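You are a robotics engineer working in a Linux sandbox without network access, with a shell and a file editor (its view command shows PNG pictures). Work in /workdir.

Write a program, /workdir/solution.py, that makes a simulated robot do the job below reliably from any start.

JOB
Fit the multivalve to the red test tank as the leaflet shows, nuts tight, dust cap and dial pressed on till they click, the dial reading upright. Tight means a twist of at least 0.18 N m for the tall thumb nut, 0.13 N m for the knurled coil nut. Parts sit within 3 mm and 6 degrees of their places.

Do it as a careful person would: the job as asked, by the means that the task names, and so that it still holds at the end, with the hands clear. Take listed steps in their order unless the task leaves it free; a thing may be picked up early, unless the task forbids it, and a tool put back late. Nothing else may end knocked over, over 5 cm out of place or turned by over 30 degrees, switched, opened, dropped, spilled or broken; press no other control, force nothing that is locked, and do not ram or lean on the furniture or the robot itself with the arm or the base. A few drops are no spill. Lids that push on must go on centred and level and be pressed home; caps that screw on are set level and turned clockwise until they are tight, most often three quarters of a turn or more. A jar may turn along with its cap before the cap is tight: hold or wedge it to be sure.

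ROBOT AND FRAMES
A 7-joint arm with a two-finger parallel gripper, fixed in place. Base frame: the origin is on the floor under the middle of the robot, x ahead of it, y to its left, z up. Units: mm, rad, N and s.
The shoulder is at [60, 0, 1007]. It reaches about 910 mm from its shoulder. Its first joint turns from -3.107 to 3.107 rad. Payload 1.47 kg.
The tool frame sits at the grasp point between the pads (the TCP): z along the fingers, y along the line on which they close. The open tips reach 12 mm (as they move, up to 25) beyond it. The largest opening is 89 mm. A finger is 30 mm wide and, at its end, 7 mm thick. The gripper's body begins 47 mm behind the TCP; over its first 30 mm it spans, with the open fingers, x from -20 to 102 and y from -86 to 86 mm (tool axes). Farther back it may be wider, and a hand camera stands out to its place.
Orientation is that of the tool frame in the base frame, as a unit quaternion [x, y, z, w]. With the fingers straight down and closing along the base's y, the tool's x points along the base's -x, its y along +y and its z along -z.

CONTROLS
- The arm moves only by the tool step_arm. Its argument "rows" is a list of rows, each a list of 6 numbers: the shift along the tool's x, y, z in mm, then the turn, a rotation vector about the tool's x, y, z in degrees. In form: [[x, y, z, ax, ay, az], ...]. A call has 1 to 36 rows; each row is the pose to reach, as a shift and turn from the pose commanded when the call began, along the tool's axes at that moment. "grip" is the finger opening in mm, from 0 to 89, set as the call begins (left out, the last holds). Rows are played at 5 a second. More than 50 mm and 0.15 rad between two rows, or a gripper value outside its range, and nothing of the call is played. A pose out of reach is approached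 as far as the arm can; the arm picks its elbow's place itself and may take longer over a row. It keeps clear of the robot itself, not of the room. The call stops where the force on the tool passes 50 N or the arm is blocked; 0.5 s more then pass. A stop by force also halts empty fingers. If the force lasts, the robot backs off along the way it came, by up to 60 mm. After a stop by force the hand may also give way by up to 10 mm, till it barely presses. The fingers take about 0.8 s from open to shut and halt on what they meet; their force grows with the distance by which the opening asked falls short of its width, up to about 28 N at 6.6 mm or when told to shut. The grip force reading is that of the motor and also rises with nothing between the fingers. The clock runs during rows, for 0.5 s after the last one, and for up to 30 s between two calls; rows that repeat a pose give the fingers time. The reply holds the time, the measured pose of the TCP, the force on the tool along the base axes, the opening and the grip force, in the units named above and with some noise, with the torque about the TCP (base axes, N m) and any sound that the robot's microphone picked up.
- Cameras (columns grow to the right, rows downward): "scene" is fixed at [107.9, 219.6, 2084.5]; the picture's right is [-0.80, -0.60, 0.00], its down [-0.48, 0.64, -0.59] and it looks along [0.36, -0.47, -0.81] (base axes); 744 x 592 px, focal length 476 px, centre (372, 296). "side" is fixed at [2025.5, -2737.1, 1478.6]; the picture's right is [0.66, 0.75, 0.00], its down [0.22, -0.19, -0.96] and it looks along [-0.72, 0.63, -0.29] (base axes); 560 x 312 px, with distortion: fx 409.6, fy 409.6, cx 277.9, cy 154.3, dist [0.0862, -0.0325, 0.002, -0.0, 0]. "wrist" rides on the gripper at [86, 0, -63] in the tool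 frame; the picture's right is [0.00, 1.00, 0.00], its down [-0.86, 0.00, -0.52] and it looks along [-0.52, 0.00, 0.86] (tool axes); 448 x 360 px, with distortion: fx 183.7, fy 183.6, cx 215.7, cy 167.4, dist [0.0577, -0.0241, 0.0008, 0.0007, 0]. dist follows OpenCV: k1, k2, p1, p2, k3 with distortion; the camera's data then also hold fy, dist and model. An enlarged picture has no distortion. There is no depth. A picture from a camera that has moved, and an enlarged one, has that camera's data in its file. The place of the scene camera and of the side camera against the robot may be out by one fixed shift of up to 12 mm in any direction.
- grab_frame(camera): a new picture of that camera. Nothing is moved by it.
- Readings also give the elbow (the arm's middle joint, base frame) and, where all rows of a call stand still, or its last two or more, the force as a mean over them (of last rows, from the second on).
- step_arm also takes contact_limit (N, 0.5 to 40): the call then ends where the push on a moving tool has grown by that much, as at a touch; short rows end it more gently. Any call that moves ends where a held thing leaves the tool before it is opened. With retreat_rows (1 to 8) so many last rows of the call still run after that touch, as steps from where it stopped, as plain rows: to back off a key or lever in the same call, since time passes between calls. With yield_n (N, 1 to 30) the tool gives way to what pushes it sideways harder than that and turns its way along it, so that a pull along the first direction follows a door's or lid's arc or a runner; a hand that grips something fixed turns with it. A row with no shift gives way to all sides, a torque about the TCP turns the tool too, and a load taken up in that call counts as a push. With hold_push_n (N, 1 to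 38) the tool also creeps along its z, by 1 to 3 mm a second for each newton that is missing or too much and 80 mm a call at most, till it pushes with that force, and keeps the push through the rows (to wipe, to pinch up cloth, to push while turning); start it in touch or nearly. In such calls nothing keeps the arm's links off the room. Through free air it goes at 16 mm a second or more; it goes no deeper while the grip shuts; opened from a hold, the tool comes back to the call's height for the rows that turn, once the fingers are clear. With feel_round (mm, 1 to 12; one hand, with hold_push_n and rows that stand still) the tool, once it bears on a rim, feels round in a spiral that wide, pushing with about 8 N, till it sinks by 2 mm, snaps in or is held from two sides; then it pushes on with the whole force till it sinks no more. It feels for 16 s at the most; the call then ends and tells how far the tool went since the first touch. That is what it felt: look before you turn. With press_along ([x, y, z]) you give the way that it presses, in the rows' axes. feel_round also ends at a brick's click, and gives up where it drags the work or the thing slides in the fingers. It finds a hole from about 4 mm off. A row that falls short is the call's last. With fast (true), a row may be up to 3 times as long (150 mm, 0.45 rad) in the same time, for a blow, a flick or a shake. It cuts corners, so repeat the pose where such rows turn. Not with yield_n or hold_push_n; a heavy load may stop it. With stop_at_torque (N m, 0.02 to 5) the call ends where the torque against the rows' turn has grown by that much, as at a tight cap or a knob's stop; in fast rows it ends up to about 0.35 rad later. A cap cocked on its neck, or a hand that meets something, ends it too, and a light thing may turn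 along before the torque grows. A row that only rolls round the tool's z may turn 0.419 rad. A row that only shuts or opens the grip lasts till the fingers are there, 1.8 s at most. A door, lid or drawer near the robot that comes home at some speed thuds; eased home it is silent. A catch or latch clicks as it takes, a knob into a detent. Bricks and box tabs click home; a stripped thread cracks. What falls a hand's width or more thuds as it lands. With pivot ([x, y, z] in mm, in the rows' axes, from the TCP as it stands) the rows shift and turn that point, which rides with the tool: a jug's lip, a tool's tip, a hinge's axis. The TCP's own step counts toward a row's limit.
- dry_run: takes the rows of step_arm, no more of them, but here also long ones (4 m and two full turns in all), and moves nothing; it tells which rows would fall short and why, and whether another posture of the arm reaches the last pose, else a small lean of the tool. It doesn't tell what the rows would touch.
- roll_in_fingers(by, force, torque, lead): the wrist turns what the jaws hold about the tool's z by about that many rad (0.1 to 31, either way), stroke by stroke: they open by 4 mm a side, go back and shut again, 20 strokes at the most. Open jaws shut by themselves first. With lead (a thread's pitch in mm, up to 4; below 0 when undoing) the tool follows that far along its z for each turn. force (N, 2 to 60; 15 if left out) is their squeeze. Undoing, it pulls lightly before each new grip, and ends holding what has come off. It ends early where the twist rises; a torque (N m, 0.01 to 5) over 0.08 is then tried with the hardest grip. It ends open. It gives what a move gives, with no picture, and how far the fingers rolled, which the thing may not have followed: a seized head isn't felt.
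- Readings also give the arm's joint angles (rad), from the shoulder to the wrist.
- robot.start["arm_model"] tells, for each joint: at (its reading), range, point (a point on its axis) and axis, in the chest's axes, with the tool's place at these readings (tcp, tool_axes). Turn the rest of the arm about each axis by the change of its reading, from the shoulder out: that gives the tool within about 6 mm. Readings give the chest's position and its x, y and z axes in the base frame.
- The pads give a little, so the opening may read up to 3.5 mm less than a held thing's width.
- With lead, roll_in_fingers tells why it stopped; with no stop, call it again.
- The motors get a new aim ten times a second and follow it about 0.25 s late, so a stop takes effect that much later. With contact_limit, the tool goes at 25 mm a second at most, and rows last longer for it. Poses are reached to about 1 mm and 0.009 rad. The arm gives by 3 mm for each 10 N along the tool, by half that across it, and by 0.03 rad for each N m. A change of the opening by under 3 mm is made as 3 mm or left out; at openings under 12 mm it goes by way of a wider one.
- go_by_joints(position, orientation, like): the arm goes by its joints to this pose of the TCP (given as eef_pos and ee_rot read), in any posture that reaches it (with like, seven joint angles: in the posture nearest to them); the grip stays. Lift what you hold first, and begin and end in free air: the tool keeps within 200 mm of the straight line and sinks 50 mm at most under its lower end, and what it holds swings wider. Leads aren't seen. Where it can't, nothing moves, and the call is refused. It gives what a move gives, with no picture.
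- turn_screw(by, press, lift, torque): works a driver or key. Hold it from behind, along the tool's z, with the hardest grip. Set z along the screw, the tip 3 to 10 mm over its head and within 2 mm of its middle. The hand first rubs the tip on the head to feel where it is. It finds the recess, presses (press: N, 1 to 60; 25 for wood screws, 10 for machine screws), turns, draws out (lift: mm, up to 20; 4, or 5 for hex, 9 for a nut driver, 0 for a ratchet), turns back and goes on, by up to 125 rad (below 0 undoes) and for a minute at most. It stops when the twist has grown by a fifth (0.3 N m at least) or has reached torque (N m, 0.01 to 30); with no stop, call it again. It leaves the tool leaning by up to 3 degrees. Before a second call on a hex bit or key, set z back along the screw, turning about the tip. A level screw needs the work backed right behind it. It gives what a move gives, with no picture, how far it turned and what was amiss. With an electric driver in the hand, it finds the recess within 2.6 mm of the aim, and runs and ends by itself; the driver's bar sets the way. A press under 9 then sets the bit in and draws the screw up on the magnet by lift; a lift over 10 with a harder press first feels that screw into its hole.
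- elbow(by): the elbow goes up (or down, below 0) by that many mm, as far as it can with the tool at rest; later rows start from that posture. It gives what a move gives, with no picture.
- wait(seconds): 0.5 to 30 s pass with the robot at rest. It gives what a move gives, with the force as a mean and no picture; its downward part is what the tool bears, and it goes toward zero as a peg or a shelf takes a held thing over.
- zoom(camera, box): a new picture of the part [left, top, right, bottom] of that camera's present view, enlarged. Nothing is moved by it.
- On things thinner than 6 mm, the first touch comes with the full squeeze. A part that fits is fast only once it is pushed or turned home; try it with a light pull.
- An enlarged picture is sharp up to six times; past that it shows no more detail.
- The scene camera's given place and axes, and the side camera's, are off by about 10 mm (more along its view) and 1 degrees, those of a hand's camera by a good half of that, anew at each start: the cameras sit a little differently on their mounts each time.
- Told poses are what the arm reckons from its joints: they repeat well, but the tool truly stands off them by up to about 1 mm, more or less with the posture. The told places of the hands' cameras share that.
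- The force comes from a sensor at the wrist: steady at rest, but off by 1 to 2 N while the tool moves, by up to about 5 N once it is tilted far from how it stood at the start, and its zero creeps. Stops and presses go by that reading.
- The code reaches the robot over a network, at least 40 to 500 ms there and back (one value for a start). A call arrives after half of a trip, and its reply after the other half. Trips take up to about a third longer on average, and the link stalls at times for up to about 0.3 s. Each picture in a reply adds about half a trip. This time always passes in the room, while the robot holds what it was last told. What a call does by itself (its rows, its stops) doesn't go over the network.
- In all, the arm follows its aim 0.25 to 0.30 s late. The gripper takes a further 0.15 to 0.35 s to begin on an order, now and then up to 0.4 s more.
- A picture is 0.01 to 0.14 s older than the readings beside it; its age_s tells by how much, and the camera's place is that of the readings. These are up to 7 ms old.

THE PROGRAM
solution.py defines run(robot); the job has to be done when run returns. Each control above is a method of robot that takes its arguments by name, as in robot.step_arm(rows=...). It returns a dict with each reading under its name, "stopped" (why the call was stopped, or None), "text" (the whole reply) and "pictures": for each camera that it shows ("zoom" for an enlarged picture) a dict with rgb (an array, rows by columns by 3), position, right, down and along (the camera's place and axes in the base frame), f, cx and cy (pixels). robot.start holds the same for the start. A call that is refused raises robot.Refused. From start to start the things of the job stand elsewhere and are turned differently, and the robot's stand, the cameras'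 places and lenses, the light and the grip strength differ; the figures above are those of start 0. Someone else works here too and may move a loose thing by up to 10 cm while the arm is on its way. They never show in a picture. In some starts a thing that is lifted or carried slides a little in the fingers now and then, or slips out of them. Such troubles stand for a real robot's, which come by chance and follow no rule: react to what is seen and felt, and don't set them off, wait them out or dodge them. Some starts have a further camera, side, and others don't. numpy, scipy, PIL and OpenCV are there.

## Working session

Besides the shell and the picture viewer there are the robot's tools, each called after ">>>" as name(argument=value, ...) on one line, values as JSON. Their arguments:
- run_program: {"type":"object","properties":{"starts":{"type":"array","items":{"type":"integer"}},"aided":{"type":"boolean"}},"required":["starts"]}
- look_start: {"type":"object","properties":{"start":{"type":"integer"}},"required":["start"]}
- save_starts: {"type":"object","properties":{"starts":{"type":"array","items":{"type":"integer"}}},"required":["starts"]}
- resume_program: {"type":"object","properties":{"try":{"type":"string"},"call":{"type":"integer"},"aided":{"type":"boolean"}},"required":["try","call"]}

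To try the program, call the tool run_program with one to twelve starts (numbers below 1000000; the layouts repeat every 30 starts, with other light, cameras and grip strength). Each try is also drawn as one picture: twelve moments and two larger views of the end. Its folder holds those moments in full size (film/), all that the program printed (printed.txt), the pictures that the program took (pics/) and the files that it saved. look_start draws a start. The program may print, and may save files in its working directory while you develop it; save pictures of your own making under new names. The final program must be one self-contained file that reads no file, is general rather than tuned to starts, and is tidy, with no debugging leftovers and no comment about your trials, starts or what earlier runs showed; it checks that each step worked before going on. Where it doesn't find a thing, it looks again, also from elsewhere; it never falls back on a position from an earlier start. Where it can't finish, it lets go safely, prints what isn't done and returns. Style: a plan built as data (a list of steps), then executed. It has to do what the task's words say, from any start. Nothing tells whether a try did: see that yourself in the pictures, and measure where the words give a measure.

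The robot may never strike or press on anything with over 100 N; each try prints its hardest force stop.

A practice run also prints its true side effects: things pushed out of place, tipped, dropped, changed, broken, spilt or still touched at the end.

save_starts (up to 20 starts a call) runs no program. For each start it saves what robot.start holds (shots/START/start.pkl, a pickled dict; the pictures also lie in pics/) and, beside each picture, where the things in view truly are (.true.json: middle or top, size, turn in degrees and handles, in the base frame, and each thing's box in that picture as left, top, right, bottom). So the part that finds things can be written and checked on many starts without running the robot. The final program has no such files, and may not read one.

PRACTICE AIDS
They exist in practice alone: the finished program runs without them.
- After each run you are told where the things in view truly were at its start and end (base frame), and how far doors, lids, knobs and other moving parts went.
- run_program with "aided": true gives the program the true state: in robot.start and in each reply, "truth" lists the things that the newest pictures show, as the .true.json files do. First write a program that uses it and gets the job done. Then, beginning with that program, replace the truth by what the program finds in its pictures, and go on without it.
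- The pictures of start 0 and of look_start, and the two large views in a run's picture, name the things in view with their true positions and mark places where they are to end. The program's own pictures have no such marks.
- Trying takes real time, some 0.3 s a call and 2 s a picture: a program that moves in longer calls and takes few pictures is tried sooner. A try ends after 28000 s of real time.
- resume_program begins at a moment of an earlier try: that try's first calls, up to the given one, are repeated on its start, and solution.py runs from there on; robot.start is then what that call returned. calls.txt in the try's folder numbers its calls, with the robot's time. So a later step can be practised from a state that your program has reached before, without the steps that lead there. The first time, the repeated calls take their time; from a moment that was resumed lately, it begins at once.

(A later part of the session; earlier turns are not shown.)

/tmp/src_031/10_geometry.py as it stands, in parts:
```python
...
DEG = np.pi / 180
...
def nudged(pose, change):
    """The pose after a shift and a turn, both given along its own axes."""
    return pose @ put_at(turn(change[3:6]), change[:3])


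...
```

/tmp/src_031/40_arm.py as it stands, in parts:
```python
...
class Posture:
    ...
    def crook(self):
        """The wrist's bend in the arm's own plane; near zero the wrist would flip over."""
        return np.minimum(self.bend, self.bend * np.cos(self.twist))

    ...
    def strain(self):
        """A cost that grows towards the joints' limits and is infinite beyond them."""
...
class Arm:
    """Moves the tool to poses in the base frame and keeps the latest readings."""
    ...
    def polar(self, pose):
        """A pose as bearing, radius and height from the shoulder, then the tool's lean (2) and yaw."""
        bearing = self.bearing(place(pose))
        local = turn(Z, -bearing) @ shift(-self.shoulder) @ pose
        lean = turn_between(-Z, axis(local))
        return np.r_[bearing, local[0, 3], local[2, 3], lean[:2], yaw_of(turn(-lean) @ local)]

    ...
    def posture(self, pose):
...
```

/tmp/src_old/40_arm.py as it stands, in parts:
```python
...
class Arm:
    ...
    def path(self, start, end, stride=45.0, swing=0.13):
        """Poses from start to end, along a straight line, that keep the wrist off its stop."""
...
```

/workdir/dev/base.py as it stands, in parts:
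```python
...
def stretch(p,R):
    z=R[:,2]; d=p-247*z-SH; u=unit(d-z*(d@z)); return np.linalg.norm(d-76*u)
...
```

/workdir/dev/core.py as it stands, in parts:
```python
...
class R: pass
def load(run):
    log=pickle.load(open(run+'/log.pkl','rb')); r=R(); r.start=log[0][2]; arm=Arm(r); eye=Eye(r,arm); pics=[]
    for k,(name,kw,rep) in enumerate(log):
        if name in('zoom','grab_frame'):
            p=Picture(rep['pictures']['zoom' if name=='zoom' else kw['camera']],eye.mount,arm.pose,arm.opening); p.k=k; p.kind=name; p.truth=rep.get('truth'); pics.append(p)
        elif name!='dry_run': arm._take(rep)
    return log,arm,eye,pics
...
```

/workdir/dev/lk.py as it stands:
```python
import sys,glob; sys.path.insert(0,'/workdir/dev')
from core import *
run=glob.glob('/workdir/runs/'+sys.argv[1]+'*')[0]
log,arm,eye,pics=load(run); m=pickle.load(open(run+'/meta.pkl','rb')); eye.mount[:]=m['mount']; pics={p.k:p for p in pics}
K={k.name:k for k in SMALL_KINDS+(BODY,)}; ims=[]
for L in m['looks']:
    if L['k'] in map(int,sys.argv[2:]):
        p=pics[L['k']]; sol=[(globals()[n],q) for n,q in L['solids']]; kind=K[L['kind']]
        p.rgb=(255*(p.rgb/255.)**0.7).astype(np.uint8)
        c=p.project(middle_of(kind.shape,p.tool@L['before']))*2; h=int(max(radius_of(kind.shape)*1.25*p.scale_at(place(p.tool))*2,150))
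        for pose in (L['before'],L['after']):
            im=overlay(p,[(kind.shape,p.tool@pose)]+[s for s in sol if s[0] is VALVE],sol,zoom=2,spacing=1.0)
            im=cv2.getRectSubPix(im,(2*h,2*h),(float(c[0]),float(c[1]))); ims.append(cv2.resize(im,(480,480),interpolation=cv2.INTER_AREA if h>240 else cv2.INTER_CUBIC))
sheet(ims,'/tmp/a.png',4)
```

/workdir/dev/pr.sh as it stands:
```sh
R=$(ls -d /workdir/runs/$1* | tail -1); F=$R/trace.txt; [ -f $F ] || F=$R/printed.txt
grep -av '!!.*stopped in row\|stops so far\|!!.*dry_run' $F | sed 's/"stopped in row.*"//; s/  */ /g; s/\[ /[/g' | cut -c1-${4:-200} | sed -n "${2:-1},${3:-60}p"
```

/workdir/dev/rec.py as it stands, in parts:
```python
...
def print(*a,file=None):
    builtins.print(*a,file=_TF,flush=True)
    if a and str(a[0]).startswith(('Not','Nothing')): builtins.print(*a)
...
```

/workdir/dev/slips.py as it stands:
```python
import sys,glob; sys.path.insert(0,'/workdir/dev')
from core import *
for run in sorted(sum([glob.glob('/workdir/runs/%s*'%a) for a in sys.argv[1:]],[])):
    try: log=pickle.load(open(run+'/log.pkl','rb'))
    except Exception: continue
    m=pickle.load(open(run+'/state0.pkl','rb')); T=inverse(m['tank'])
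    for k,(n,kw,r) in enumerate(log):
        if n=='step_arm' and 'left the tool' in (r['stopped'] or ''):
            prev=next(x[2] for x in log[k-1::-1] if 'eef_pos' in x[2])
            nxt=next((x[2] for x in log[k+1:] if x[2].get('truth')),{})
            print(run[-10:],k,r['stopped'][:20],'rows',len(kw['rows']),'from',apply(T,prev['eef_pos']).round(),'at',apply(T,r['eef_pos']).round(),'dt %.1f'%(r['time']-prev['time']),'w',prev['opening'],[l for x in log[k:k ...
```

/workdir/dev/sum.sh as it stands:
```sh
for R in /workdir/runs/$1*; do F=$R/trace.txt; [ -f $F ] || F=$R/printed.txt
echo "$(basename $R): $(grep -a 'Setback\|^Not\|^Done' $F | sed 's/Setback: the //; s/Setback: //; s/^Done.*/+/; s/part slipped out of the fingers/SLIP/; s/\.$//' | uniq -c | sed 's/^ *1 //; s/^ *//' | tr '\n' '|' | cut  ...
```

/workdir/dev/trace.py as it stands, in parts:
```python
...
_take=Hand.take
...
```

>>> run_program(starts=[7,15,3,8,18,31,37,39,45,10,12,16], aided=true)

```text
start 7: the program ran to its end; ended at 310 s after 166 calls; force stops 0; side effects: none; picture: runs/034_start7/film.png
truly, at the start (base frame, mm): seal ring middle [585.0, 370.0, 753.0], turned 0.0 degrees; multivalve middle [654.0, 530.0, 799.0], turned 0.0 degrees; valve coil middle [541.0, 538.0, 754.0], turned -171.0 degrees; tall thumb nut middle [447.0, 591.0, 753.0], turned -1.0 degrees; tall thumb nut middle [305.0, 419.0, 753.0], turned -22.0 degrees; dust cap middle [243.0, 356.0, 748.0], turned -147.0 degrees; level dial middle [300.0, 488.0, 748.0], turned 7.0 degrees; knurled coil nut middle [252.0, 458.0, 747.0], turned 91.0 degrees
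truly, at the end (base frame, mm): seal ring middle [585.0, 370.0, 753.0], turned 0.0 degrees; multivalve middle [654.0, 530.0, 799.0], turned 0.0 degrees; valve coil middle [541.0, 538.0, 754.0], turned -171.0 degrees; tall thumb nut middle [447.0, 591.0, 753.0], turned -1.0 degrees; tall thumb nut middle [305.0, 419.0, 753.0], turned -22.0 degrees; dust cap middle [243.0, 356.0, 748.0], turned -147.0 degrees; level dial middle [300.0, 488.0, 748.0], turned 7.0 degrees; knurled coil nut middle [252.0, 458.0, 747.0], turned 91.0 degrees; multivalve leaflet middle [547.0, 786.0, 873.0], turned 5.0 degrees
Not done: seal ring round the collar, multivalve on the studs, first thumb nut tight, second thumb nut tight, dust cap clicked on, dial clicked on upright, coil on its post, coil nut tight

start 15: the program ran to its end; ended at 994 s after 378 calls; force stops 0; side effects: none; picture: runs/034_start15/film.png
truly, at the start (base frame, mm): seal ring middle [713.0, -193.0, 753.0], turned -48.0 degrees; multivalve middle [873.0, -123.0, 799.0], turned -45.0 degrees; valve coil middle [611.0, 155.0, 754.0], turned -82.0 degrees; tall thumb nut middle [468.0, -12.0, 753.0], turned 169.0 degrees; tall thumb nut middle [542.0, -46.0, 753.0], turned 91.0 degrees; dust cap middle [520.0, 162.0, 748.0], turned -29.0 degrees; level dial middle [529.0, 70.0, 748.0], turned -63.0 degrees; knurled coil nut middle [434.0, 39.0, 747.0], turned -144.0 degrees
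truly, at the end (base frame, mm): multivalve middle [696.0, -3.0, 810.0], turned -45.0 degrees; valve coil middle [721.0, -1.0, 841.0], turned -45.0 degrees; tall thumb nut middle [742.0, -49.0, 838.0], turned -66.0 degrees; tall thumb nut middle [649.0, 44.0, 838.0], turned -156.0 degrees; dust cap middle [689.0, -29.0, 840.0], turned -89.0 degrees; level dial middle [681.0, 12.0, 844.0], turned -44.0 degrees; knurled coil nut middle [720.0, -3.0, 862.0], turned 52.0 degrees; multivalve leaflet middle [852.0, 192.0, 873.0], turned -60.0 degrees

start 3: the program ran to its end; ended at 960 s after 396 calls; force stops 0; side effects: none; picture: runs/034_start3/film.png
truly, at the start (base frame, mm): seal ring middle [675.0, -152.0, 753.0], turned -45.0 degrees; multivalve middle [837.0, -88.0, 799.0], turned -45.0 degrees; valve coil middle [670.0, 249.0, 754.0], turned 45.0 degrees; tall thumb nut middle [443.0, 142.0, 753.0], turned 20.0 degrees; tall thumb nut middle [452.0, 53.0, 753.0], turned -34.0 degrees; dust cap middle [605.0, 153.0, 748.0], turned 131.0 degrees; level dial middle [779.0, -173.0, 748.0], turned -137.0 degrees; knurled coil nut middle [516.0, 89.0, 747.0], turned 22.0 degrees
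truly, at the end (base frame, mm): multivalve middle [661.0, 33.0, 810.0], turned -45.0 degrees; valve coil middle [686.0, 34.0, 841.0], turned -46.0 degrees; tall thumb nut middle [707.0, -14.0, 838.0], turned -112.0 degrees; tall thumb nut middle [614.0, 79.0, 838.0], turned -97.0 degrees; dust cap middle [655.0, 6.0, 840.0], turned 130.0 degrees; level dial middle [646.0, 47.0, 844.0], turned -45.0 degrees; knurled coil nut middle [685.0, 33.0, 862.0], turned -161.0 degrees; multivalve leaflet middle [937.0, 162.0, 873.0], turned -39.0 degrees

start 8: the program ran to its end; ended at 696 s after 452 calls; force stops 0; side effects: none; picture: runs/034_start8/film.png
truly, at the start (base frame, mm): seal ring middle [746.0, -152.0, 753.0], turned -45.0 degrees; multivalve middle [908.0, -88.0, 799.0], turned -45.0 degrees; valve coil middle [592.0, 186.0, 754.0], turned 26.0 degrees; tall thumb nut middle [602.0, 103.0, 753.0], turned 138.0 degrees; tall thumb nut middle [679.0, -173.0, 753.0], turned 42.0 degrees; dust cap middle [586.0, -55.0, 748.0], turned 163.0 degrees; level dial middle [657.0, 233.0, 748.0], turned -78.0 degrees; knurled coil nut middle [811.0, -123.0, 747.0], turned -10.0 degrees
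truly, at the end (base frame, mm): multivalve middle [731.0, 32.0, 810.0], turned -45.0 degrees; valve coil middle [592.0, 186.0, 754.0], turned 26.0 degrees; tall thumb nut middle [602.0, 103.0, 753.0], turned 138.0 degrees; tall thumb nut middle [657.0, -100.0, 752.0], turned 114.0 degrees; dust cap middle [586.0, -55.0, 748.0], turned 163.0 degrees; level dial middle [657.0, 233.0, 748.0], turned -78.0 degrees; knurled coil nut middle [811.0, -123.0, 747.0], turned -10.0 degrees; multivalve leaflet middle [974.0, 236.0, 873.0], turned -62.0 degrees
Not done: first thumb nut tight, second thumb nut tight, dust cap clicked on, dial clicked on upright, coil on its post, coil nut tight

start 18: the program ran to its end; ended at 595 s after 375 calls; force stops 0; side effects: none; picture: runs/034_start18/film.png
truly, at the start (base frame, mm): seal ring middle [712.0, -255.0, 753.0], turned -48.0 degrees; multivalve middle [873.0, -194.0, 799.0], turned -45.0 degrees; valve coil middle [516.0, -41.0, 754.0], turned -120.0 degrees; tall thumb nut middle [718.0, 102.0, 753.0], turned -50.0 degrees; tall thumb nut middle [622.0, -249.0, 753.0], turned -161.0 degrees; dust cap middle [476.0, 27.0, 748.0], turned 87.0 degrees; level dial middle [577.0, 91.0, 748.0], turned 10.0 degrees; knurled coil nut middle [797.0, 27.0, 747.0], turned 48.0 degrees
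truly, at the end (base frame, mm): multivalve middle [695.0, -74.0, 810.0], turned -45.0 degrees; valve coil middle [516.0, -41.0, 754.0], turned -120.0 degrees; tall thumb nut middle [664.0, 127.0, 752.0], turned -94.0 degrees; tall thumb nut middle [571.0, -154.0, 752.0], turned 131.0 degrees; dust cap middle [476.0, 27.0, 748.0], turned 87.0 degrees; level dial middle [577.0, 91.0, 748.0], turned 10.0 degrees; knurled coil nut middle [797.0, 27.0, 747.0], turned 48.0 degrees; multivalve leaflet middle [926.0, 127.0, 873.0], turned -53.0 degrees
Not done: first thumb nut tight, second thumb nut tight, dust cap clicked on, dial clicked on upright, coil on its post, coil nut tight

start 31: the program ran to its end; ended at 1102 s after 460 calls; force stops 0; side effects: none; picture: runs/034_start31/film.png
truly, at the start (base frame, mm): seal ring middle [677.0, -79.0, 753.0], turned -36.0 degrees; multivalve middle [837.0, -17.0, 799.0], turned -45.0 degrees; valve coil middle [570.0, 202.0, 754.0], turned -118.0 degrees; tall thumb nut middle [603.0, 264.0, 753.0], turned -180.0 degrees; tall thumb nut middle [571.0, -66.0, 753.0], turned 98.0 degrees; dust cap middle [785.0, -73.0, 748.0], turned 60.0 degrees; level dial middle [513.0, 48.0, 748.0], turned 108.0 degrees; knurled coil nut middle [760.0, -173.0, 747.0], turned 81.0 degrees
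truly, at the end (base frame, mm): seal ring middle [658.0, 106.0, 812.0], turned -77.0 degrees; multivalve middle [661.0, 103.0, 810.0], turned -45.0 degrees; valve coil middle [686.0, 104.0, 841.0], turned -46.0 degrees; tall thumb nut middle [707.0, 57.0, 838.0], turned -127.0 degrees; tall thumb nut middle [614.0, 150.0, 838.0], turned -137.0 degrees; dust cap middle [655.0, 77.0, 840.0], turned 136.0 degrees; level dial middle [646.0, 118.0, 844.0], turned -43.0 degrees; knurled coil nut middle [685.0, 103.0, 862.0], turned -68.0 degrees; multivalve leaflet middle [898.0, 255.0, 873.0], turned -41.0 degrees

start 37: the program ran to its end; ended at 298 s after 155 calls; force stops 0; side effects: none; picture: runs/034_start37/film.png
truly, at the start (base frame, mm): seal ring middle [585.0, 370.0, 753.0], turned 0.0 degrees; multivalve middle [654.0, 530.0, 799.0], turned 0.0 degrees; valve coil middle [541.0, 538.0, 754.0], turned -171.0 degrees; tall thumb nut middle [305.0, 419.0, 753.0], turned -22.0 degrees; dust cap middle [243.0, 356.0, 748.0], turned -147.0 degrees; level dial middle [300.0, 488.0, 748.0], turned 7.0 degrees; knurled coil nut middle [252.0, 458.0, 747.0], turned 91.0 degrees
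truly, at the end (base frame, mm): seal ring middle [585.0, 370.0, 753.0], turned 0.0 degrees; multivalve middle [654.0, 530.0, 799.0], turned 0.0 degrees; valve coil middle [541.0, 538.0, 754.0], turned -171.0 degrees; tall thumb nut middle [447.0, 591.0, 753.0], turned -1.0 degrees; tall thumb nut middle [305.0, 419.0, 753.0], turned -22.0 degrees; dust cap middle [243.0, 356.0, 748.0], turned -147.0 degrees; level dial middle [300.0, 488.0, 748.0], turned 7.0 degrees; knurled coil nut middle [252.0, 458.0, 747.0], turned 91.0 degrees; multivalve leaflet middle [547.0, 786.0, 873.0], turned 5.0 degrees
Not done: seal ring round the collar, multivalve on the studs, first thumb nut tight, second thumb nut tight, dust cap clicked on, dial clicked on upright, coil on its post, coil nut tight

start 39: the program ran to its end; ended at 1072 s after 441 calls; force stops 0; side effects: none; picture: runs/034_start39/film.png
truly, at the start (base frame, mm): seal ring middle [635.0, 170.0, 753.0], turned 0.0 degrees; multivalve middle [704.0, 330.0, 799.0], turned 0.0 degrees; valve coil middle [381.0, 166.0, 754.0], turned -69.0 degrees; tall thumb nut middle [273.0, 169.0, 753.0], turned 69.0 degrees; tall thumb nut middle [496.0, 131.0, 753.0], turned -1.0 degrees; dust cap middle [600.0, 95.0, 748.0], turned 14.0 degrees; knurled coil nut middle [543.0, 159.0, 747.0], turned -156.0 degrees
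truly, at the end (base frame, mm): seal ring middle [490.0, 290.0, 812.0], turned 7.0 degrees; multivalve middle [494.0, 290.0, 810.0], turned 0.0 degrees; valve coil middle [511.0, 309.0, 841.0], turned -2.0 degrees; tall thumb nut middle [560.0, 290.0, 838.0], turned -54.0 degrees; tall thumb nut middle [428.0, 290.0, 838.0], turned -149.0 degrees; dust cap middle [508.0, 267.0, 840.0], turned 12.0 degrees; level dial middle [473.0, 290.0, 844.0], turned -1.0 degrees; knurled coil nut middle [511.0, 307.0, 862.0], turned 82.0 degrees; multivalve leaflet middle [556.0, 576.0, 873.0], turned 10.0 degrees

start 45: the program ran to its end; ended at 955 s after 388 calls; force stops 0; side effects: none; picture: runs/034_start45/film.png
truly, at the start (base frame, mm): seal ring middle [713.0, -193.0, 753.0], turned -48.0 degrees; multivalve middle [873.0, -123.0, 799.0], turned -45.0 degrees; valve coil middle [611.0, 155.0, 754.0], turned -82.0 degrees; tall thumb nut middle [468.0, -12.0, 753.0], turned 169.0 degrees; tall thumb nut middle [542.0, -46.0, 753.0], turned 91.0 degrees; dust cap middle [520.0, 162.0, 748.0], turned -29.0 degrees; level dial middle [529.0, 70.0, 748.0], turned -63.0 degrees; knurled coil nut middle [434.0, 39.0, 747.0], turned -144.0 degrees
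truly, at the end (base frame, mm): seal ring middle [693.0, 0.0, 812.0], turned -46.0 degrees; multivalve middle [696.0, -3.0, 810.0], turned -45.0 degrees; valve coil middle [722.0, -1.0, 841.0], turned -45.0 degrees; tall thumb nut middle [742.0, -49.0, 838.0], turned -24.0 degrees; tall thumb nut middle [649.0, 44.0, 838.0], turned -153.0 degrees; dust cap middle [690.0, -29.0, 840.0], turned -89.0 degrees; level dial middle [682.0, 12.0, 844.0], turned -43.0 degrees; knurled coil nut middle [720.0, -3.0, 862.0], turned 70.0 degrees; multivalve leaflet middle [852.0, 192.0, 873.0], turned -60.0 degrees

start 10: the program ran to its end; ended at 1071 s after 431 calls; force stops 0; side effects: none; picture: runs/034_start10/film.png
truly, at the start (base frame, mm): seal ring middle [425.0, 162.0, 753.0], turned -44.0 degrees; multivalve middle [590.0, 231.0, 799.0], turned -45.0 degrees; valve coil middle [228.0, 362.0, 754.0], turned -168.0 degrees; tall thumb nut middle [250.0, 435.0, 753.0], turned 175.0 degrees; tall thumb nut middle [549.0, 410.0, 753.0], turned -56.0 degrees; dust cap middle [369.0, 213.0, 748.0], turned -80.0 degrees; level dial middle [172.0, 420.0, 748.0], turned 39.0 degrees; knurled coil nut middle [349.0, 481.0, 747.0], turned 105.0 degrees; multivalve leaflet middle [623.0, 543.0, 873.0], turned -41.0 degrees
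truly, at the end (base frame, mm): seal ring middle [410.0, 354.0, 812.0], turned -23.0 degrees; multivalve middle [414.0, 351.0, 810.0], turned -45.0 degrees; valve coil middle [439.0, 352.0, 841.0], turned -46.0 degrees; tall thumb nut middle [366.0, 397.0, 838.0], turned -140.0 degrees; tall thumb nut middle [460.0, 304.0, 838.0], turned 139.0 degrees; dust cap middle [407.0, 324.0, 840.0], turned -50.0 degrees; level dial middle [399.0, 365.0, 844.0], turned -43.0 degrees; knurled coil nut middle [438.0, 351.0, 862.0], turned -100.0 degrees; multivalve leaflet middle [623.0, 543.0, 873.0], turned -41.0 degrees

start 12: the program ran to its end; ended at 1098 s after 380 calls; force stops 0; side effects: none; picture: runs/034_start12/film.png
truly, at the start (base frame, mm): seal ring middle [605.0, -81.0, 753.0], turned -45.0 degrees; multivalve middle [767.0, -17.0, 799.0], turned -45.0 degrees; valve coil middle [389.0, 86.0, 754.0], turned -93.0 degrees; tall thumb nut middle [433.0, 37.0, 753.0], turned 177.0 degrees; tall thumb nut middle [369.0, 247.0, 753.0], turned -162.0 degrees; dust cap middle [512.0, 203.0, 748.0], turned -15.0 degrees; level dial middle [391.0, 177.0, 748.0], turned -161.0 degrees; knurled coil nut middle [479.0, 7.0, 747.0], turned -60.0 degrees; multivalve leaflet middle [777.0, 283.0, 873.0], turned -59.0 degrees
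truly, at the end (base frame, mm): multivalve middle [590.0, 103.0, 810.0], turned -45.0 degrees; valve coil middle [615.0, 104.0, 841.0], turned -45.0 degrees; tall thumb nut middle [543.0, 150.0, 838.0], turned 7.0 degrees; tall thumb nut middle [636.0, 57.0, 838.0], turned -21.0 degrees; dust cap middle [584.0, 77.0, 840.0], turned -46.0 degrees; level dial middle [575.0, 118.0, 844.0], turned -45.0 degrees; knurled coil nut middle [614.0, 103.0, 862.0], turned 160.0 degrees; multivalve leaflet middle [777.0, 283.0, 873.0], turned -59.0 degrees

start 16: the program ran to its end; ended at 1422 s after 537 calls; force stops 0; side effects: none; picture: runs/034_start16/film.png
truly, at the start (base frame, mm): seal ring middle [640.0, -117.0, 753.0], turned -45.0 degrees; multivalve middle [802.0, -52.0, 799.0], turned -45.0 degrees; valve coil middle [548.0, -41.0, 754.0], turned -3.0 degrees; tall thumb nut middle [569.0, 230.0, 753.0], turned -90.0 degrees; tall thumb nut middle [482.0, 29.0, 753.0], turned 121.0 degrees; dust cap middle [466.0, -30.0, 748.0], turned 23.0 degrees; level dial middle [430.0, 126.0, 748.0], turned 36.0 degrees; knurled coil nut middle [394.0, 55.0, 747.0], turned -137.0 degrees
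truly, at the end (base frame, mm): seal ring middle [623.0, 71.0, 812.0], turned -46.0 degrees; multivalve middle [626.0, 68.0, 810.0], turned -45.0 degrees; valve coil middle [651.0, 69.0, 841.0], turned -45.0 degrees; tall thumb nut middle [672.0, 21.0, 838.0], turned 35.0 degrees; tall thumb nut middle [578.0, 115.0, 838.0], turned 129.0 degrees; dust cap middle [619.0, 42.0, 840.0], turned -22.0 degrees; level dial middle [611.0, 83.0, 844.0], turned -44.0 degrees; knurled coil nut middle [650.0, 68.0, 862.0], turned 32.0 degrees; multivalve leaflet middle [867.0, 138.0, 873.0], turned -46.0 degrees
```

```bash
cd /workdir; sh dev/sum.sh 034; python3 dev/slips.py 034 | cut -c1-170; sh dev/pr.sh 034_start7 8 34 130
```

```text
034_start10: 2 +|SLIP|6 +| [431 t1071] end real 1400
034_start12: 8 +| [380 t1098] end real 1405
034_start15: 8 +| [378 t994] end real 1282
034_start16: 2 +|thumb nut is no longer where it was seen|+|SLIP|2 +|SLIP|+|2 SLIP|coil has turned in the fingers|2 +| [537 t1422] end real 1769
034_start18: 2 +|SLIP|11 there is no way to carry the thumb nut|Not done: first thumb nut tight, second thumb nut tight, dust cap clicked on, dial clicked on upright, coil on its post, coil nut tight| [375 t595] end real 628
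034_start3: 2 +|thumb nut is no longer where it was seen|6 +| [396 t960] end real 1259
034_start31: 3 +|SLIP|+|dust cap is no longer where it was seen|4 +| [460 t1102] end real 1443
034_start37: there is no way to take the thumb nut|thumb nut is no longer where it was seen|there is no way to take the thumb nut|2 thumb nut is no longer where it was seen|there is no way to take the thumb nut|6 thumb nut is no longer where it was seen|Not done: seal ring round the collar, multivalve on the studs, first thumb nut tight, second thumb nut tight, dust cap clicked on, dial clicked on upright, coi [155 t298] end real 383
034_start39: 4 +|dust cap is no longer where it was seen|4 +| [441 t1072] end real 1482
034_start45: 8 +| [388 t955] end real 1240
034_start7: 5 thumb nut is no longer where it was seen|there is no way to take the thumb nut|6 thumb nut is no longer where it was seen|Not done: seal ring round the collar, multivalve on the studs, first thumb nut tight, second thumb nut tight, dust cap clicked on, dial clicked on upright, coil on its post, coil nut tight| [166 t310] end real 396
034_start8: +|multivalve has turned in the fingers|SLIP|+|12 there is no way to carry the thumb nut|Not done: first thumb nut tight, second thumb nut tight, dust cap clicked on, dial clicked on upright, coil on its post, coil nut tight| [452 t696] end real 794
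34_start10 99 stopped in row 31: t rows 31 from [ 42. 141. -31.] at [ 76. 133.  38.] dt 7.5 w 25.7 []
34_start16 179 stopped in row 8: th rows 30 from [-163.   89.  -33.] at [-166.   86.   -4.] dt 3.0 w 25.7 []
34_start16 301 stopped in row 12: t rows 31 from [-176.  -98.  -36.] at [-144.  -77.   14.] dt 3.8 w 36.7 []
34_start16 368 stopped in row 13: t rows 27 from [  26. -132.  -25.] at [ 85. -77.  44.] dt 4.1 w 31.9 []
34_start16 394 stopped in row 11: t rows 31 from [ 126. -188.  -28.] at [174. -48. -11.] dt 4.0 w 27.1 []
34_start18 99 stopped in row 9: th rows 20 from [  80. -167.  -31.] at [  63. -167.  -13.] dt 2.8 w 25.2 []
34_start31 176 stopped in row 4: th rows 26 from [-188.   85.  -32.] at [-188.   85.  -14.] dt 1.8 w 24.9 []
034_start8 115 stopped in row 5: th rows 18 from [202.  32.  70.] at [168.  29.  98.] dt 2.5 w 80.0 ['heard: thud']
[24 t32] see [-140, -69] [('thumb nut', 0, 1.86), ('dial', 0, 0.96)]
[26 t32] ===== seal ring round the collar real 109
[29 t56] visit [-50, -98] 250 True
[31 t56] see [-197, -134] [('dust cap', 1, 2.2), ('dust cap', -1, 1.96)]
[33 t65] visit [8, 103] 170 True
[35 t65] see [-20, 97] [('coil nut', 0, 1.08), ('dial', 0, 0.91)]
[36 t65] see [-40, 93] [('dial', 0, 1.23), ('coil nut', 0, 1.15)]
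[37 t65] see [8, 103] [('thumb nut', 0, 1.67), ('thumb nut', 1, 0.99)]
[37 t65] take thumb nut [7, 101] lean 0 w35 -> ([-236, 83], 0)
[42 t79] reach_round q0.00 n0 [0. 0. 0. -0. -0. 0.] TRUE-EST [-1.2 1.2 0.8] tilt 90/90
Setback: the thumb nut is no longer where it was seen.
[46 t89] visit [7, 101] 170 True
[48 t89] see [7, 101] [('thumb nut', 0, 1.65), ('thumb nut', 1, 0.91)]
[48 t89] take thumb nut [8, 101] lean 0 w35 -> ([-236, 83], 0)
[53 t99] reach_round q0.00 n0 [0. 0. 0. -0. 0. 0.] TRUE-EST [-1.3 1.1 0.6] tilt 90/90
Setback: the thumb nut is no longer where it was seen.
[57 t109] visit [8, 101] 170 True
[59 t109] see [-42, 93] [('dial', 0, 1.47), ('coil nut', 0, 0.96)]
[60 t109] see [8, 101] [('thumb nut', 0, 1.66), ('thumb nut', 1, 0.87)]
[61 t109] see [-44, 82] [('dial', 0, 1.54), ('coil nut', 0, 1.03)]
[61 t109] take thumb nut [7, 101] lean 0 w35 -> ([-236, 83], 0)
[66 t122] reach_round q0.00 n0 [-0. 0. 0. 0. 0. -0.] TRUE-EST [-1. 0.9 0.9] tilt 90/90
Setback: the thumb nut is no longer where it was seen.
[70 t132] visit [7, 101] 170 True
[72 t132] see [-19, 97] [('dial', 0, 1.06), ('thumb nut', 0, 0.66)]
[73 t132] see [7, 101] [('thumb nut', 0, 1.66), ('thumb nut', 1, 0.98)]
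[74 t132] see [-46, 81] [('coil nut', 0, 1.25), ('dial', 0, 0.88)]
```

```bash
cd /workdir && sh dev/pr.sh 034_start18 1 200 150 | grep -av 'base q\|trim\|lower' | sed -n 28,70p; echo; sh dev/pr.sh 034_start8 1 200 150 | grep -av 'base q\|trim' | sed -n 34,92p
```

```text
[80 t151] call step_arm {'hold_push_n': 1} [695.5 -70.3 834.3] [3.46 1. -4.79]
[82 t156] let go [4, 0]
[83 t156] check q0.74 n423 [-0.4 -0.4 0.7 -0.2 0. -0.2] 
Done: multivalve on the studs.
[83 t156] ===== first thumb nut tight real 214
[86 t164] visit [77, -176] 170 True
[88 t164] see [77, -176] [('thumb nut', 0, 1.86), ('dial', 0, 1.26)]
[88 t164] take thumb nut [76, -176] lean 0 w25 -> ([21, -145], 0)
[93 t172] reach_round q0.70 n292 [0.1 -0. -1.2 -0.3 -0.2 -0. ] TRUE-EST [0.4 -0.6 1.2] tilt 90/90
[97 t180] took 25.2
Setback: the part slipped out of the fingers.
[103 t193] visit [-105, 141] 170 True
[107 t193] see [-105, 141] [('thumb nut', 0, 1.73), ('thumb nut', 1, 1.09)]
[107 t193] take thumb nut [-104, 143] lean 38 w25 -> ([-147, 119], 1)
[112 t205] reach_round q0.72 n228 [0.1 3.2 -1.1 -1.1 -0.2 0. ] TRUE-EST [-0.3 -0.4 1.1] tilt 90/90
[116 t213] took 25.5
[117 t213] no travel dry_run would fall short: row 27, 28, 29, 30 (row 27: joint 7 at its end (1 is at the shoulder); short by 0.0 mm and 1.239 rad; a
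[118 t213] no travel dry_run would fall short: row 25, 26, 27, 28, 29, 30 (row 25: joint 7 at its end (1 is at the shoulder); short by 1.0 mm and 1.34
[119 t213] no travel dry_run would fall short: row 28, 29, 30 (row 28: joint 7 at its end (1 is at the shoulder); short by 0.0 mm and 1.1 rad; another
Setback: there is no way to carry the thumb nut.
[122 t216] in hand [-0.17 -0.32 -0.16] [0. -0. 0.] q0.79 TRUE-EST [-0.9 -0.6 -0.4] tilt 90/90
[126 t224] let go [-147, 119]
[129 t231] visit [-147, 119] 170 True
[134 t231] see [-147, 119] [('thumb nut', 0, 1.81), ('coil nut', 0, 1.24)]
[134 t231] take thumb nut [-149, 118] lean 38 w25 -> ([-159, 119], 1)
[139 t244] reach_round q0.73 n228 [0.1 0.5 -2.4 -0.7 -0.1 0. ] TRUE-EST [-0.9 -0.1 1.2] tilt 90/90
[143 t252] took 25.2
[144 t252] no travel dry_run would fall short: row 27, 28, 29, 30 (row 27: joint 7 at its end (1 is at the shoulder); short by 0.0 mm and 1.222 rad; a
[145 t252] no travel dry_run would fall short: row 26, 27, 28, 29, 30 (row 26: joint 7 at its end (1 is at the shoulder); short by 0.0 mm and 1.204 ra
[146 t252] no travel dry_run would fall short: row 28, 29, 30 (row 28: joint 7 at its end (1 is at the shoulder); short by 0.0 mm and 1.065 rad; anoth
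Setback: there is no way to carry the thumb nut.
[149 t255] in hand [-0.39 0.13 -0.36] [-0. -0. -0.] q0.75 TRUE-EST [-0.1 -1. -0.4] tilt 90/90
[153 t263] let go [-159, 119]
[156 t270] visit [-159, 119] 170 True
[161 t270] see [-159, 119] [('thumb nut', 0, 1.86), ('coil nut', 0, 1.2)]
[161 t270] take thumb nut [-162, 121] lean 37 w25 -> ([-159, 119], 1)
[166 t281] reach_round q0.75 n226 [0. 0.1 -2. -0.8 -0.2 0. ] TRUE-EST [-0.6 -0.8 1. ] tilt 90/90
[170 t289] took 25.2
[171 t289] no travel dry_run would fall short: row 27, 28, 29, 30 (row 27: joint 7 at its end (1 is at the shoulder); short by 0.0 mm and 1.222 rad; a
[172 t289] no travel dry_run would fall short: row 25, 26, 27, 28, 29, 30 (row 25: joint 7 at its end (1 is at the shoulder); short by 0.0 mm and 1.30
[173 t289] no travel dry_run would fall short: row 28, 29, 30 (row 28: joint 7 at its end (1 is at the shoulder); short by 0.0 mm and 1.082 rad; anoth
Setback: there is no way to carry the thumb nut.
[176 t292] in hand [-0.17 0.41 -0.16] [-0. -0. 0.] q0.77 TRUE-EST [0. -1.2 -1.1] tilt 90/90

[87 t150] lower True left [0.5 0.14 20.91] dF [2.3 0.5 0.6]
[88 t157] call step_arm {'hold_push_n': 6, 'feel_round': 3} stopped in row 3: it sank and bears again, or is held from t [717.2 35. 827.5] [-0.11 0.6 
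[89 t159] call step_arm {'hold_push_n': 1} [717.4 34.8 828.8] [-0.06 0.65 -4.89]
[93 t164] in hand [0. 0. 0.] [-0. -0. 0.] q0.36 
Setback: the multivalve has turned in the fingers.
[96 t170] in hand [-0.82 0. -0.94] [-0.31 -1.99 0.45] q0.46 
[98 t173] lower True left [-0.01 -0.38 69.52] dF [-0.7 0.2 -0.4]
[100 t177] let go [214, 40]
[103 t182] visit [214, 40] 230 True
[104 t182] take multivalve [214, 40] lean 38 w79 -> goal
[109 t188] reach_round q0.77 n431 [-0.2 -0.4 -0.2 -0.1 -0. -1.4] 
[111 t194] lower False left [-0.39 -0.1 0.22] dF [-0.1 0.2 0. ]
[113 t198] took 80.0
Setback: the part slipped out of the fingers.
[119 t207] visit [138, 20] 250 True
[123 t211] visit [213, 41] 230 True
[124 t211] take multivalve [213, 41] lean 37 w79 -> goal
[129 t217] reach_round q0.75 n430 [-1.2 -0.6 -0.3 0. -0.1 0.1] 
[131 t223] lower False left [0.02 0.21 0.11] dF [0.1 -0.1 -0.2]
[133 t228] took 80.0
[136 t232] in hand [-0.27 0.65 -0.31] [-0.31 3.18 0.51] q0.77 
[138 t234] in hand [-0.03 -0.69 -0.03] [0.05 -0.09 -0.04] q0.77 
[141 t240] lower True left [-0.1 0.34 17.09] dF [-0.6 0.8 -0.1]
 !! 142 step_arm ['the tool went since the first touch: [1.7, 0.0, -1.8]']
[142 t258] call step_arm {'hold_push_n': 6, 'feel_round': 3} [719.7 35. 823.3] [-0.36 0.26 -0.24]
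[143 t260] call step_arm {'hold_push_n': 1} [719.7 35. 823.4] [3.24 7.91 -3.25]
[145 t265] let go [4, 0]
[146 t265] check q0.80 n422 [0.3 -0.8 -0.5 -0.1 -0.2 0.2] 
Done: multivalve on the studs.
[146 t265] ===== first thumb nut tight real 359
[149 t272] visit [114, -182] 170 True
[151 t272] see [114, -182] [('thumb nut', 0, 1.9), ('dial', 0, 1.1)]
[151 t272] take thumb nut [113, -182] lean 37 w25 -> ([45, -145], 1)
[156 t283] reach_round q0.83 n209 [0. -0.3 -0.3 -0.3 -0.8 -0. ] TRUE-EST [0.2 0.3 0.2] tilt 90/89
[158 t287] lower False left [0.11 0.27 -0.05] dF [0. -0.2 -0.2]
[160 t290] took 25.6
[161 t290] no travel dry_run would fall short: row 25, 26, 27, 28, 29, 30 (row 25: joint 7 at its end (1 is at the shoulder); short by 0.0 mm and 1.39
[162 t290] no travel dry_run would fall short: row 27, 28, 29, 30 (row 27: joint 7 at its end (1 is at the shoulder); short by 0.0 mm and 1.204 rad; a
[163 t290] no travel dry_run would fall short: row 27, 28, 29, 30 (row 27: joint 7 at its end (1 is at the shoulder); short by 1.0 mm and 1.204 rad; a
Setback: there is no way to carry the thumb nut.
[166 t293] in hand [-0.27 -0.75 -0.28] [0. -0. -0.] q0.82 TRUE-EST [0.5 0.3 0.6] tilt 91/90
[168 t296] lower True left [-0.11 0.2 9.82] dF [0.2 -0.3 0.9]
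[170 t299] let go [45, -145]
[173 t306] visit [45, -145] 170 True
[177 t306] see [-36, -164] [('dust cap', 1, 2.13), ('dust cap', -1, 1.91)]
[178 t306] see [45, -145] [('thumb nut', 0, 1.74), ('dial', 0, 1.24)]
[178 t306] take thumb nut [43, -144] lean 37 w25 -> ([45, -145], 1)
[183 t320] reach_round q0.67 n209 [-0.1 -1.3 -2.1 -0.1 -0.5 0. ] TRUE-EST [-0.8 -1.3 -1. ] tilt 84/89
[185 t324] lower False left [-0.06 0.12 0.22] dF [0.6 -0.1 0.2]
[187 t327] took 24.8
[188 t327] no travel dry_run would fall short: row 26, 27, 28, 29, 30 (row 26: joint 7 at its end (1 is at the shoulder); short by 0.0 mm and 1.187 ra
[189 t327] no travel dry_run would fall short: row 27, 28, 29, 30 (row 27: joint 7 at its end (1 is at the shoulder); short by 0.0 mm and 1.204 rad; a
[190 t327] no travel dry_run would fall short: row 28, 29, 30 (row 28: joint 7 at its end (1 is at the shoulder); short by 0.0 mm and 1.082 rad; anoth
Setback: there is no way to carry the thumb nut.
[193 t329] in hand [-0.24 -0.62 -0.24] [0. 0. -0.] q0.80 TRUE-EST [2.2 0.2 -0.7] tilt 86/90
[195 t333] lower True left [0.24 0.25 9.8 ] dF [0.4 0.1 0.9]
[197 t336] let go [45, -145]
[200 t343] visit [45, -145] 170 True
[204 t343] see [-36, -165] [('dust cap', 1, 2.14), ('dust cap', -1, 1.91)]
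```

```bash
cd /workdir && cat > dev/dr.py <<'EOF'
import sys; sys.path.insert(0,'/workdir/dev')
from core import *
run=glob.glob('/workdir/runs/'+sys.argv[1]+'*')[0]; log=pickle.load(open(run+'/log.pkl','rb')); r=R(); r.start=log[0][2]; arm=Arm(r)
for k in map(int,sys.argv[2:]):
    arm._take(next(x[2] for x in log[k-1::-1] if 'eef_pos' in x[2])); print(arm.reply['joint angles'],log[k][2]['text'][:400])
    rows=np.array(log[k][1]['rows']); P=np.array([nudged(arm.pose,np.r_[x[:3],x[3:]*DEG]) for x in rows]); po=arm.posture(P)
    for i in list(range(0,len(P),3))+[len(P)-1]: print(i+1,arm.polar(P[i]),'stretch %.0f bend %.2f twist %.2f roll %.2f crook %.2f strain %.1f'%(po.stretch[i],po.bend[i],po.twist[i],po.roll[i],po.crook[i],po.strain[i]))
EOF
python3 dev/dr.py 034_start8 161; python3 dev/dr.py 034_start18 117
```

```text
[-0.403, 0.695, -0.04, 1.724, 1.023, 0.726, 1.194] would fall short: row 25, 26, 27, 28, 29, 30 (row 25: joint 7 at its end (1 is at the shoulder); short by 0.0 mm and 1.396 rad; another posture of the arm reaches the last pose)
1 [  -0.3   632.56 -219.7     0.54   -0.33   -2.12] stretch 510 bend 0.72 twist 0.97 roll 1.23 crook 0.40 strain 1.3
4 [  -0.29  630.62 -210.7     0.57   -0.29   -1.8 ] stretch 517 bend 0.79 twist 0.92 roll 0.97 crook 0.48 strain 0.9
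7 [  -0.28  628.   -210.71    0.61   -0.23   -1.37] stretch 527 bend 0.88 twist 0.88 roll 0.58 crook 0.56 strain 0.8
10 [  -0.27  625.38 -210.71    0.65   -0.17   -0.94] stretch 537 bend 0.97 twist 0.85 roll 0.19 crook 0.64 strain 0.7
13 [  -0.26  622.76 -210.71    0.69   -0.12   -0.5 ] stretch 549 bend 1.06 twist 0.82 roll 0.20 crook 0.72 strain 0.7
16 [  -0.24  620.15 -210.71    0.73   -0.06   -0.07] stretch 560 bend 1.15 twist 0.80 roll 0.60 crook 0.80 strain 0.7
19 [  -0.23  617.53 -210.72    0.77   -0.      0.36] stretch 572 bend 1.25 twist 0.79 roll 1.00 crook 0.88 strain 0.7
22 [  -0.22  614.91 -210.72    0.81    0.05    0.79] stretch 584 bend 1.34 twist 0.78 roll 1.40 crook 0.95 strain 0.7
25 [  -0.21  612.94 -210.72    0.84    0.09    1.12] stretch 593 bend 1.41 twist 0.78 roll 1.69 crook 1.01 strain 0.9
28 [  -0.2   610.33 -210.72    0.88    0.15    1.55] stretch 605 bend 1.50 twist 0.78 roll 2.09 crook 1.07 strain 1.3
30 [  -0.2   609.   -218.37    0.9     0.18    1.76] stretch 611 bend 1.55 twist 0.78 roll 2.30 crook 1.10 strain 1.6
[0.33, 0.763, -0.014, 1.616, -0.963, 0.733, -1.237] would fall short: row 27, 28, 29, 30 (row 27: joint 7 at its end (1 is at the shoulder); short by 0.0 mm and 1.239 rad; another posture of the arm reaches the last pose)
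1 [   0.18  656.45 -220.5    -0.56   -0.34    2.11] stretch 532 bend 0.75 twist 0.95 roll 1.26 crook 0.43 strain 1.1
4 [   0.18  653.31 -211.5    -0.59   -0.31    1.77] stretch 535 bend 0.81 twist 0.93 roll 0.95 crook 0.48 strain 0.9
7 [   0.19  650.17 -211.49   -0.62   -0.28    1.43] stretch 539 bend 0.87 twist 0.92 roll 0.62 crook 0.52 strain 0.9
10 [   0.19  645.98 -211.49   -0.67   -0.24    0.97] stretch 545 bend 0.94 twist 0.92 roll 0.18 crook 0.57 strain 0.8
13 [   0.2   642.84 -211.49   -0.7    -0.21    0.63] stretch 549 bend 1.00 twist 0.91 roll 0.15 crook 0.61 strain 0.8
16 [   0.2   638.65 -211.48   -0.75   -0.18    0.18] stretch 556 bend 1.07 twist 0.91 roll 0.59 crook 0.66 strain 0.8
19 [   0.21  635.51 -211.48   -0.78   -0.15   -0.16] stretch 561 bend 1.12 twist 0.91 roll 0.92 crook 0.69 strain 0.8
22 [   0.21  631.33 -211.47   -0.83   -0.11   -0.62] stretch 567 bend 1.19 twist 0.91 roll 1.37 crook 0.74 strain 0.9
25 [   0.22  628.19 -211.47   -0.86   -0.08   -0.96] stretch 572 bend 1.25 twist 0.91 roll 1.70 crook 0.77 strain 1.1
28 [   0.22  624.   -211.47   -0.9    -0.05   -1.42] stretch 579 bend 1.32 twist 0.91 roll 2.14 crook 0.81 strain 1.6
30 [   0.22  622.95 -218.74   -0.91   -0.04   -1.53] stretch 581 bend 1.33 twist 0.91 roll 2.25 crook 0.81 strain 1.8
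```

```bash
cd /workdir && for r in runs/03[34]_*; do F=$r/trace.txt; [ -f $F ] || F=$r/printed.txt; echo "$(basename $r) $(sed -n '/===== multivalve/,/===== first/p' $F | grep -a 'take\|in hand\|lower True\|feel_round\|check' | sed 's/  */ /g; s/\[ /[/g; s/^\[[0-9]* t[0-9]*\] //; s/take multivalve.*lean/L/; s/w79.*//; s/call step_arm.*3} /FEEL /; s/stopped in row.*from t//; s/lower True left/low/' | tr '\n' '|' | cut -c1-330)"; done; python3 dev/lk.py 034_start8 84 93 96 136
```

```text
033_start0 L 38 |in hand [-0.02 -1.1 -0.02] [0.21 0.91 -0.21] q0.74 |low [-0.08 -0.1 7.11] dF [-1.5 0. 1.7]|check q0.74 n424 [-0.2 -0.1 0. -0.8 -0.7 0.2] |
033_start1 L 22 |in hand [-0.09 0.74 -0.12] [-0.2 2.34 0.43] q0.78 |low [0.08 0.38 7.23] dF [0. 0.7 1. ]|check q0.76 n454 [0.2 0.1 -0.4 -0. -0. -0.1] |
033_start14 L 0 |in hand [-0.23 -0.26 -0.27] [0.36 0.25 -0.31] q0.69 |low [-0.36 -0.04 19.04] dF [-0.5 -0.5 -0.1]|FEEL  [490.6 409.4 830. ] [-1.37 -0.72 -1.88]|check q0.71 n447 [0.6 -0.4 0.2 0.2 0.3 0.1] |
033_start2 L 37 |in hand [0.03 -0.04 0.03] [0.24 0.27 0.2 ] q0.77 |low [-0.27 0.11 6.57] dF [-0.3 -1. 1.9]|check q0.71 n453 [0.4 0.4 -0.5 -0.4 0.5 -0.3] |
033_start7 L 30 |in hand [-0.22 0.73 -0.28] [-0.07 0.16 0.36] q0.77 |low [0.24 0.2 7.24] dF [-0.2 0. 1.1]|check q0.79 n458 [0.5 -0.1 -0.7 0.1 0.6 -0. ] |
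033_start9 L 15 |in hand [-0.07 0.23 -0.1 ] [0.26 0.93 -1.85] q0.79 |low [0.56 0.42 7.81] dF [-0.2 0.2 0.7]|check q0.75 n462 [-0.1 0.2 -0.4 -0.2 0. 0.1] |
034_start10 L 0 |in hand [-0.41 -0.98 -0.48] [-0.14 0.18 0. ] q0.60 |low [-0.51 0.27 19.09] dF [-2.1 -0.4 0.8]|FEEL  [410.5 352.4 828.1] [-1.41 0.27 -2.03]|check q0.63 n447 [0.2 0.2 0.3 -0.3 0.3 -0.1] |
034_start12 L 0 |in hand [-0.43 0.7 -0.42] [0. 0.63 -0.05] q0.70 |low [-0.32 -0.25 7.31] dF [0.1 0.1 0.4]|check q0.72 n448 [-0. -0.2 -0.3 -0.1 -0.1 -0.1] |
034_start15 L 30 |in hand [-0.12 -0.12 -0.16] [0.13 0.54 -0.09] q0.71 |low [0.02 0.07 7.4 ] dF [-0.5 -0.1 1.4]|check q0.73 n460 [-0.3 -0.6 -0.9 -0. 0.1 -0.1] |
034_start16 L 15 |in hand [-0.6 0.22 -0.93] [-0.29 0.37 -0.05] q0.72 |low [0.36 -0.15 7.08] dF [-0.7 0.3 0.8]|check q0.72 n452 [-0.1 0.3 -0.5 0. -0.1 -0.2] |
034_start18 L 37 |in hand [-0.11 -0.51 -0.14] [0.24 0.34 0.04] q0.76 |low [0.43 0.05 19.07] dF [0. 0. 0.1]|FEEL  [695.5 -70.2 834.3] [-1.43 0.12 -1.44]|check q0.74 n423 [-0.4 -0.4 0.7 -0.2 0. -0.2] |
034_start3 L 22 |in hand [-0.5 -0.98 -0.69] [0.16 0.5 -0.39] q0.72 |low [0.12 0.24 7.15] dF [-1.6 0.1 0.8]|check q0.76 n461 [0.1 0.6 -0.4 0. 0. -0.2] |
034_start31 L 22 |in hand [-0.35 0.88 -0.45] [-0.12 0.83 0.31] q0.73 |low [0.06 -0.06 7.26] dF [-0.1 0.1 0.6]|check q0.74 n465 [0.9 0.9 -0.8 -0.3 0.2 0.1] |
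034_start37 
034_start39 L 7 |in hand [-0.58 1.08 -0.69] [-0.45 1.68 0.15] q0.76 |low [0.08 -0.45 8.2 ] dF [0.2 -0.1 0.1]|check q0.73 n453 [0. -0. -0.1 -0.4 -0.1 -0.3] |
034_start45 L 30 |in hand [-0.19 -0.32 -0.22] [0.06 0.24 0.34] q0.76 |low [0.15 0.21 6.54] dF [-1.1 0.2 1.1]|check q0.76 n466 [0.3 0.2 -0.8 -0.2 0.3 0. ] |
034_start7 
034_start8 L 37 |in hand [-0.43 0.47 -0.49] [-0.17 -1.15 0.51] q0.54 |low [-1.01 0.2 21.62] dF [-2.1 0.4 1.6]|FEEL  [716. 35.3 827.3] [-2.01 0.36 -2. ]|in hand [1.01 0.51 1.18] [-0.09 1.12 -0.07] q0.48 |low [0.5 0.14 20.91] dF [2.3 0.5 0.6]|FEEL  [717.2 35. 827.5] [-0.11 0.6 -0.34]|in hand [0. 0. 0.] [-0. -0. 0.] q0.36 |in hand [-0.82 0. -
```

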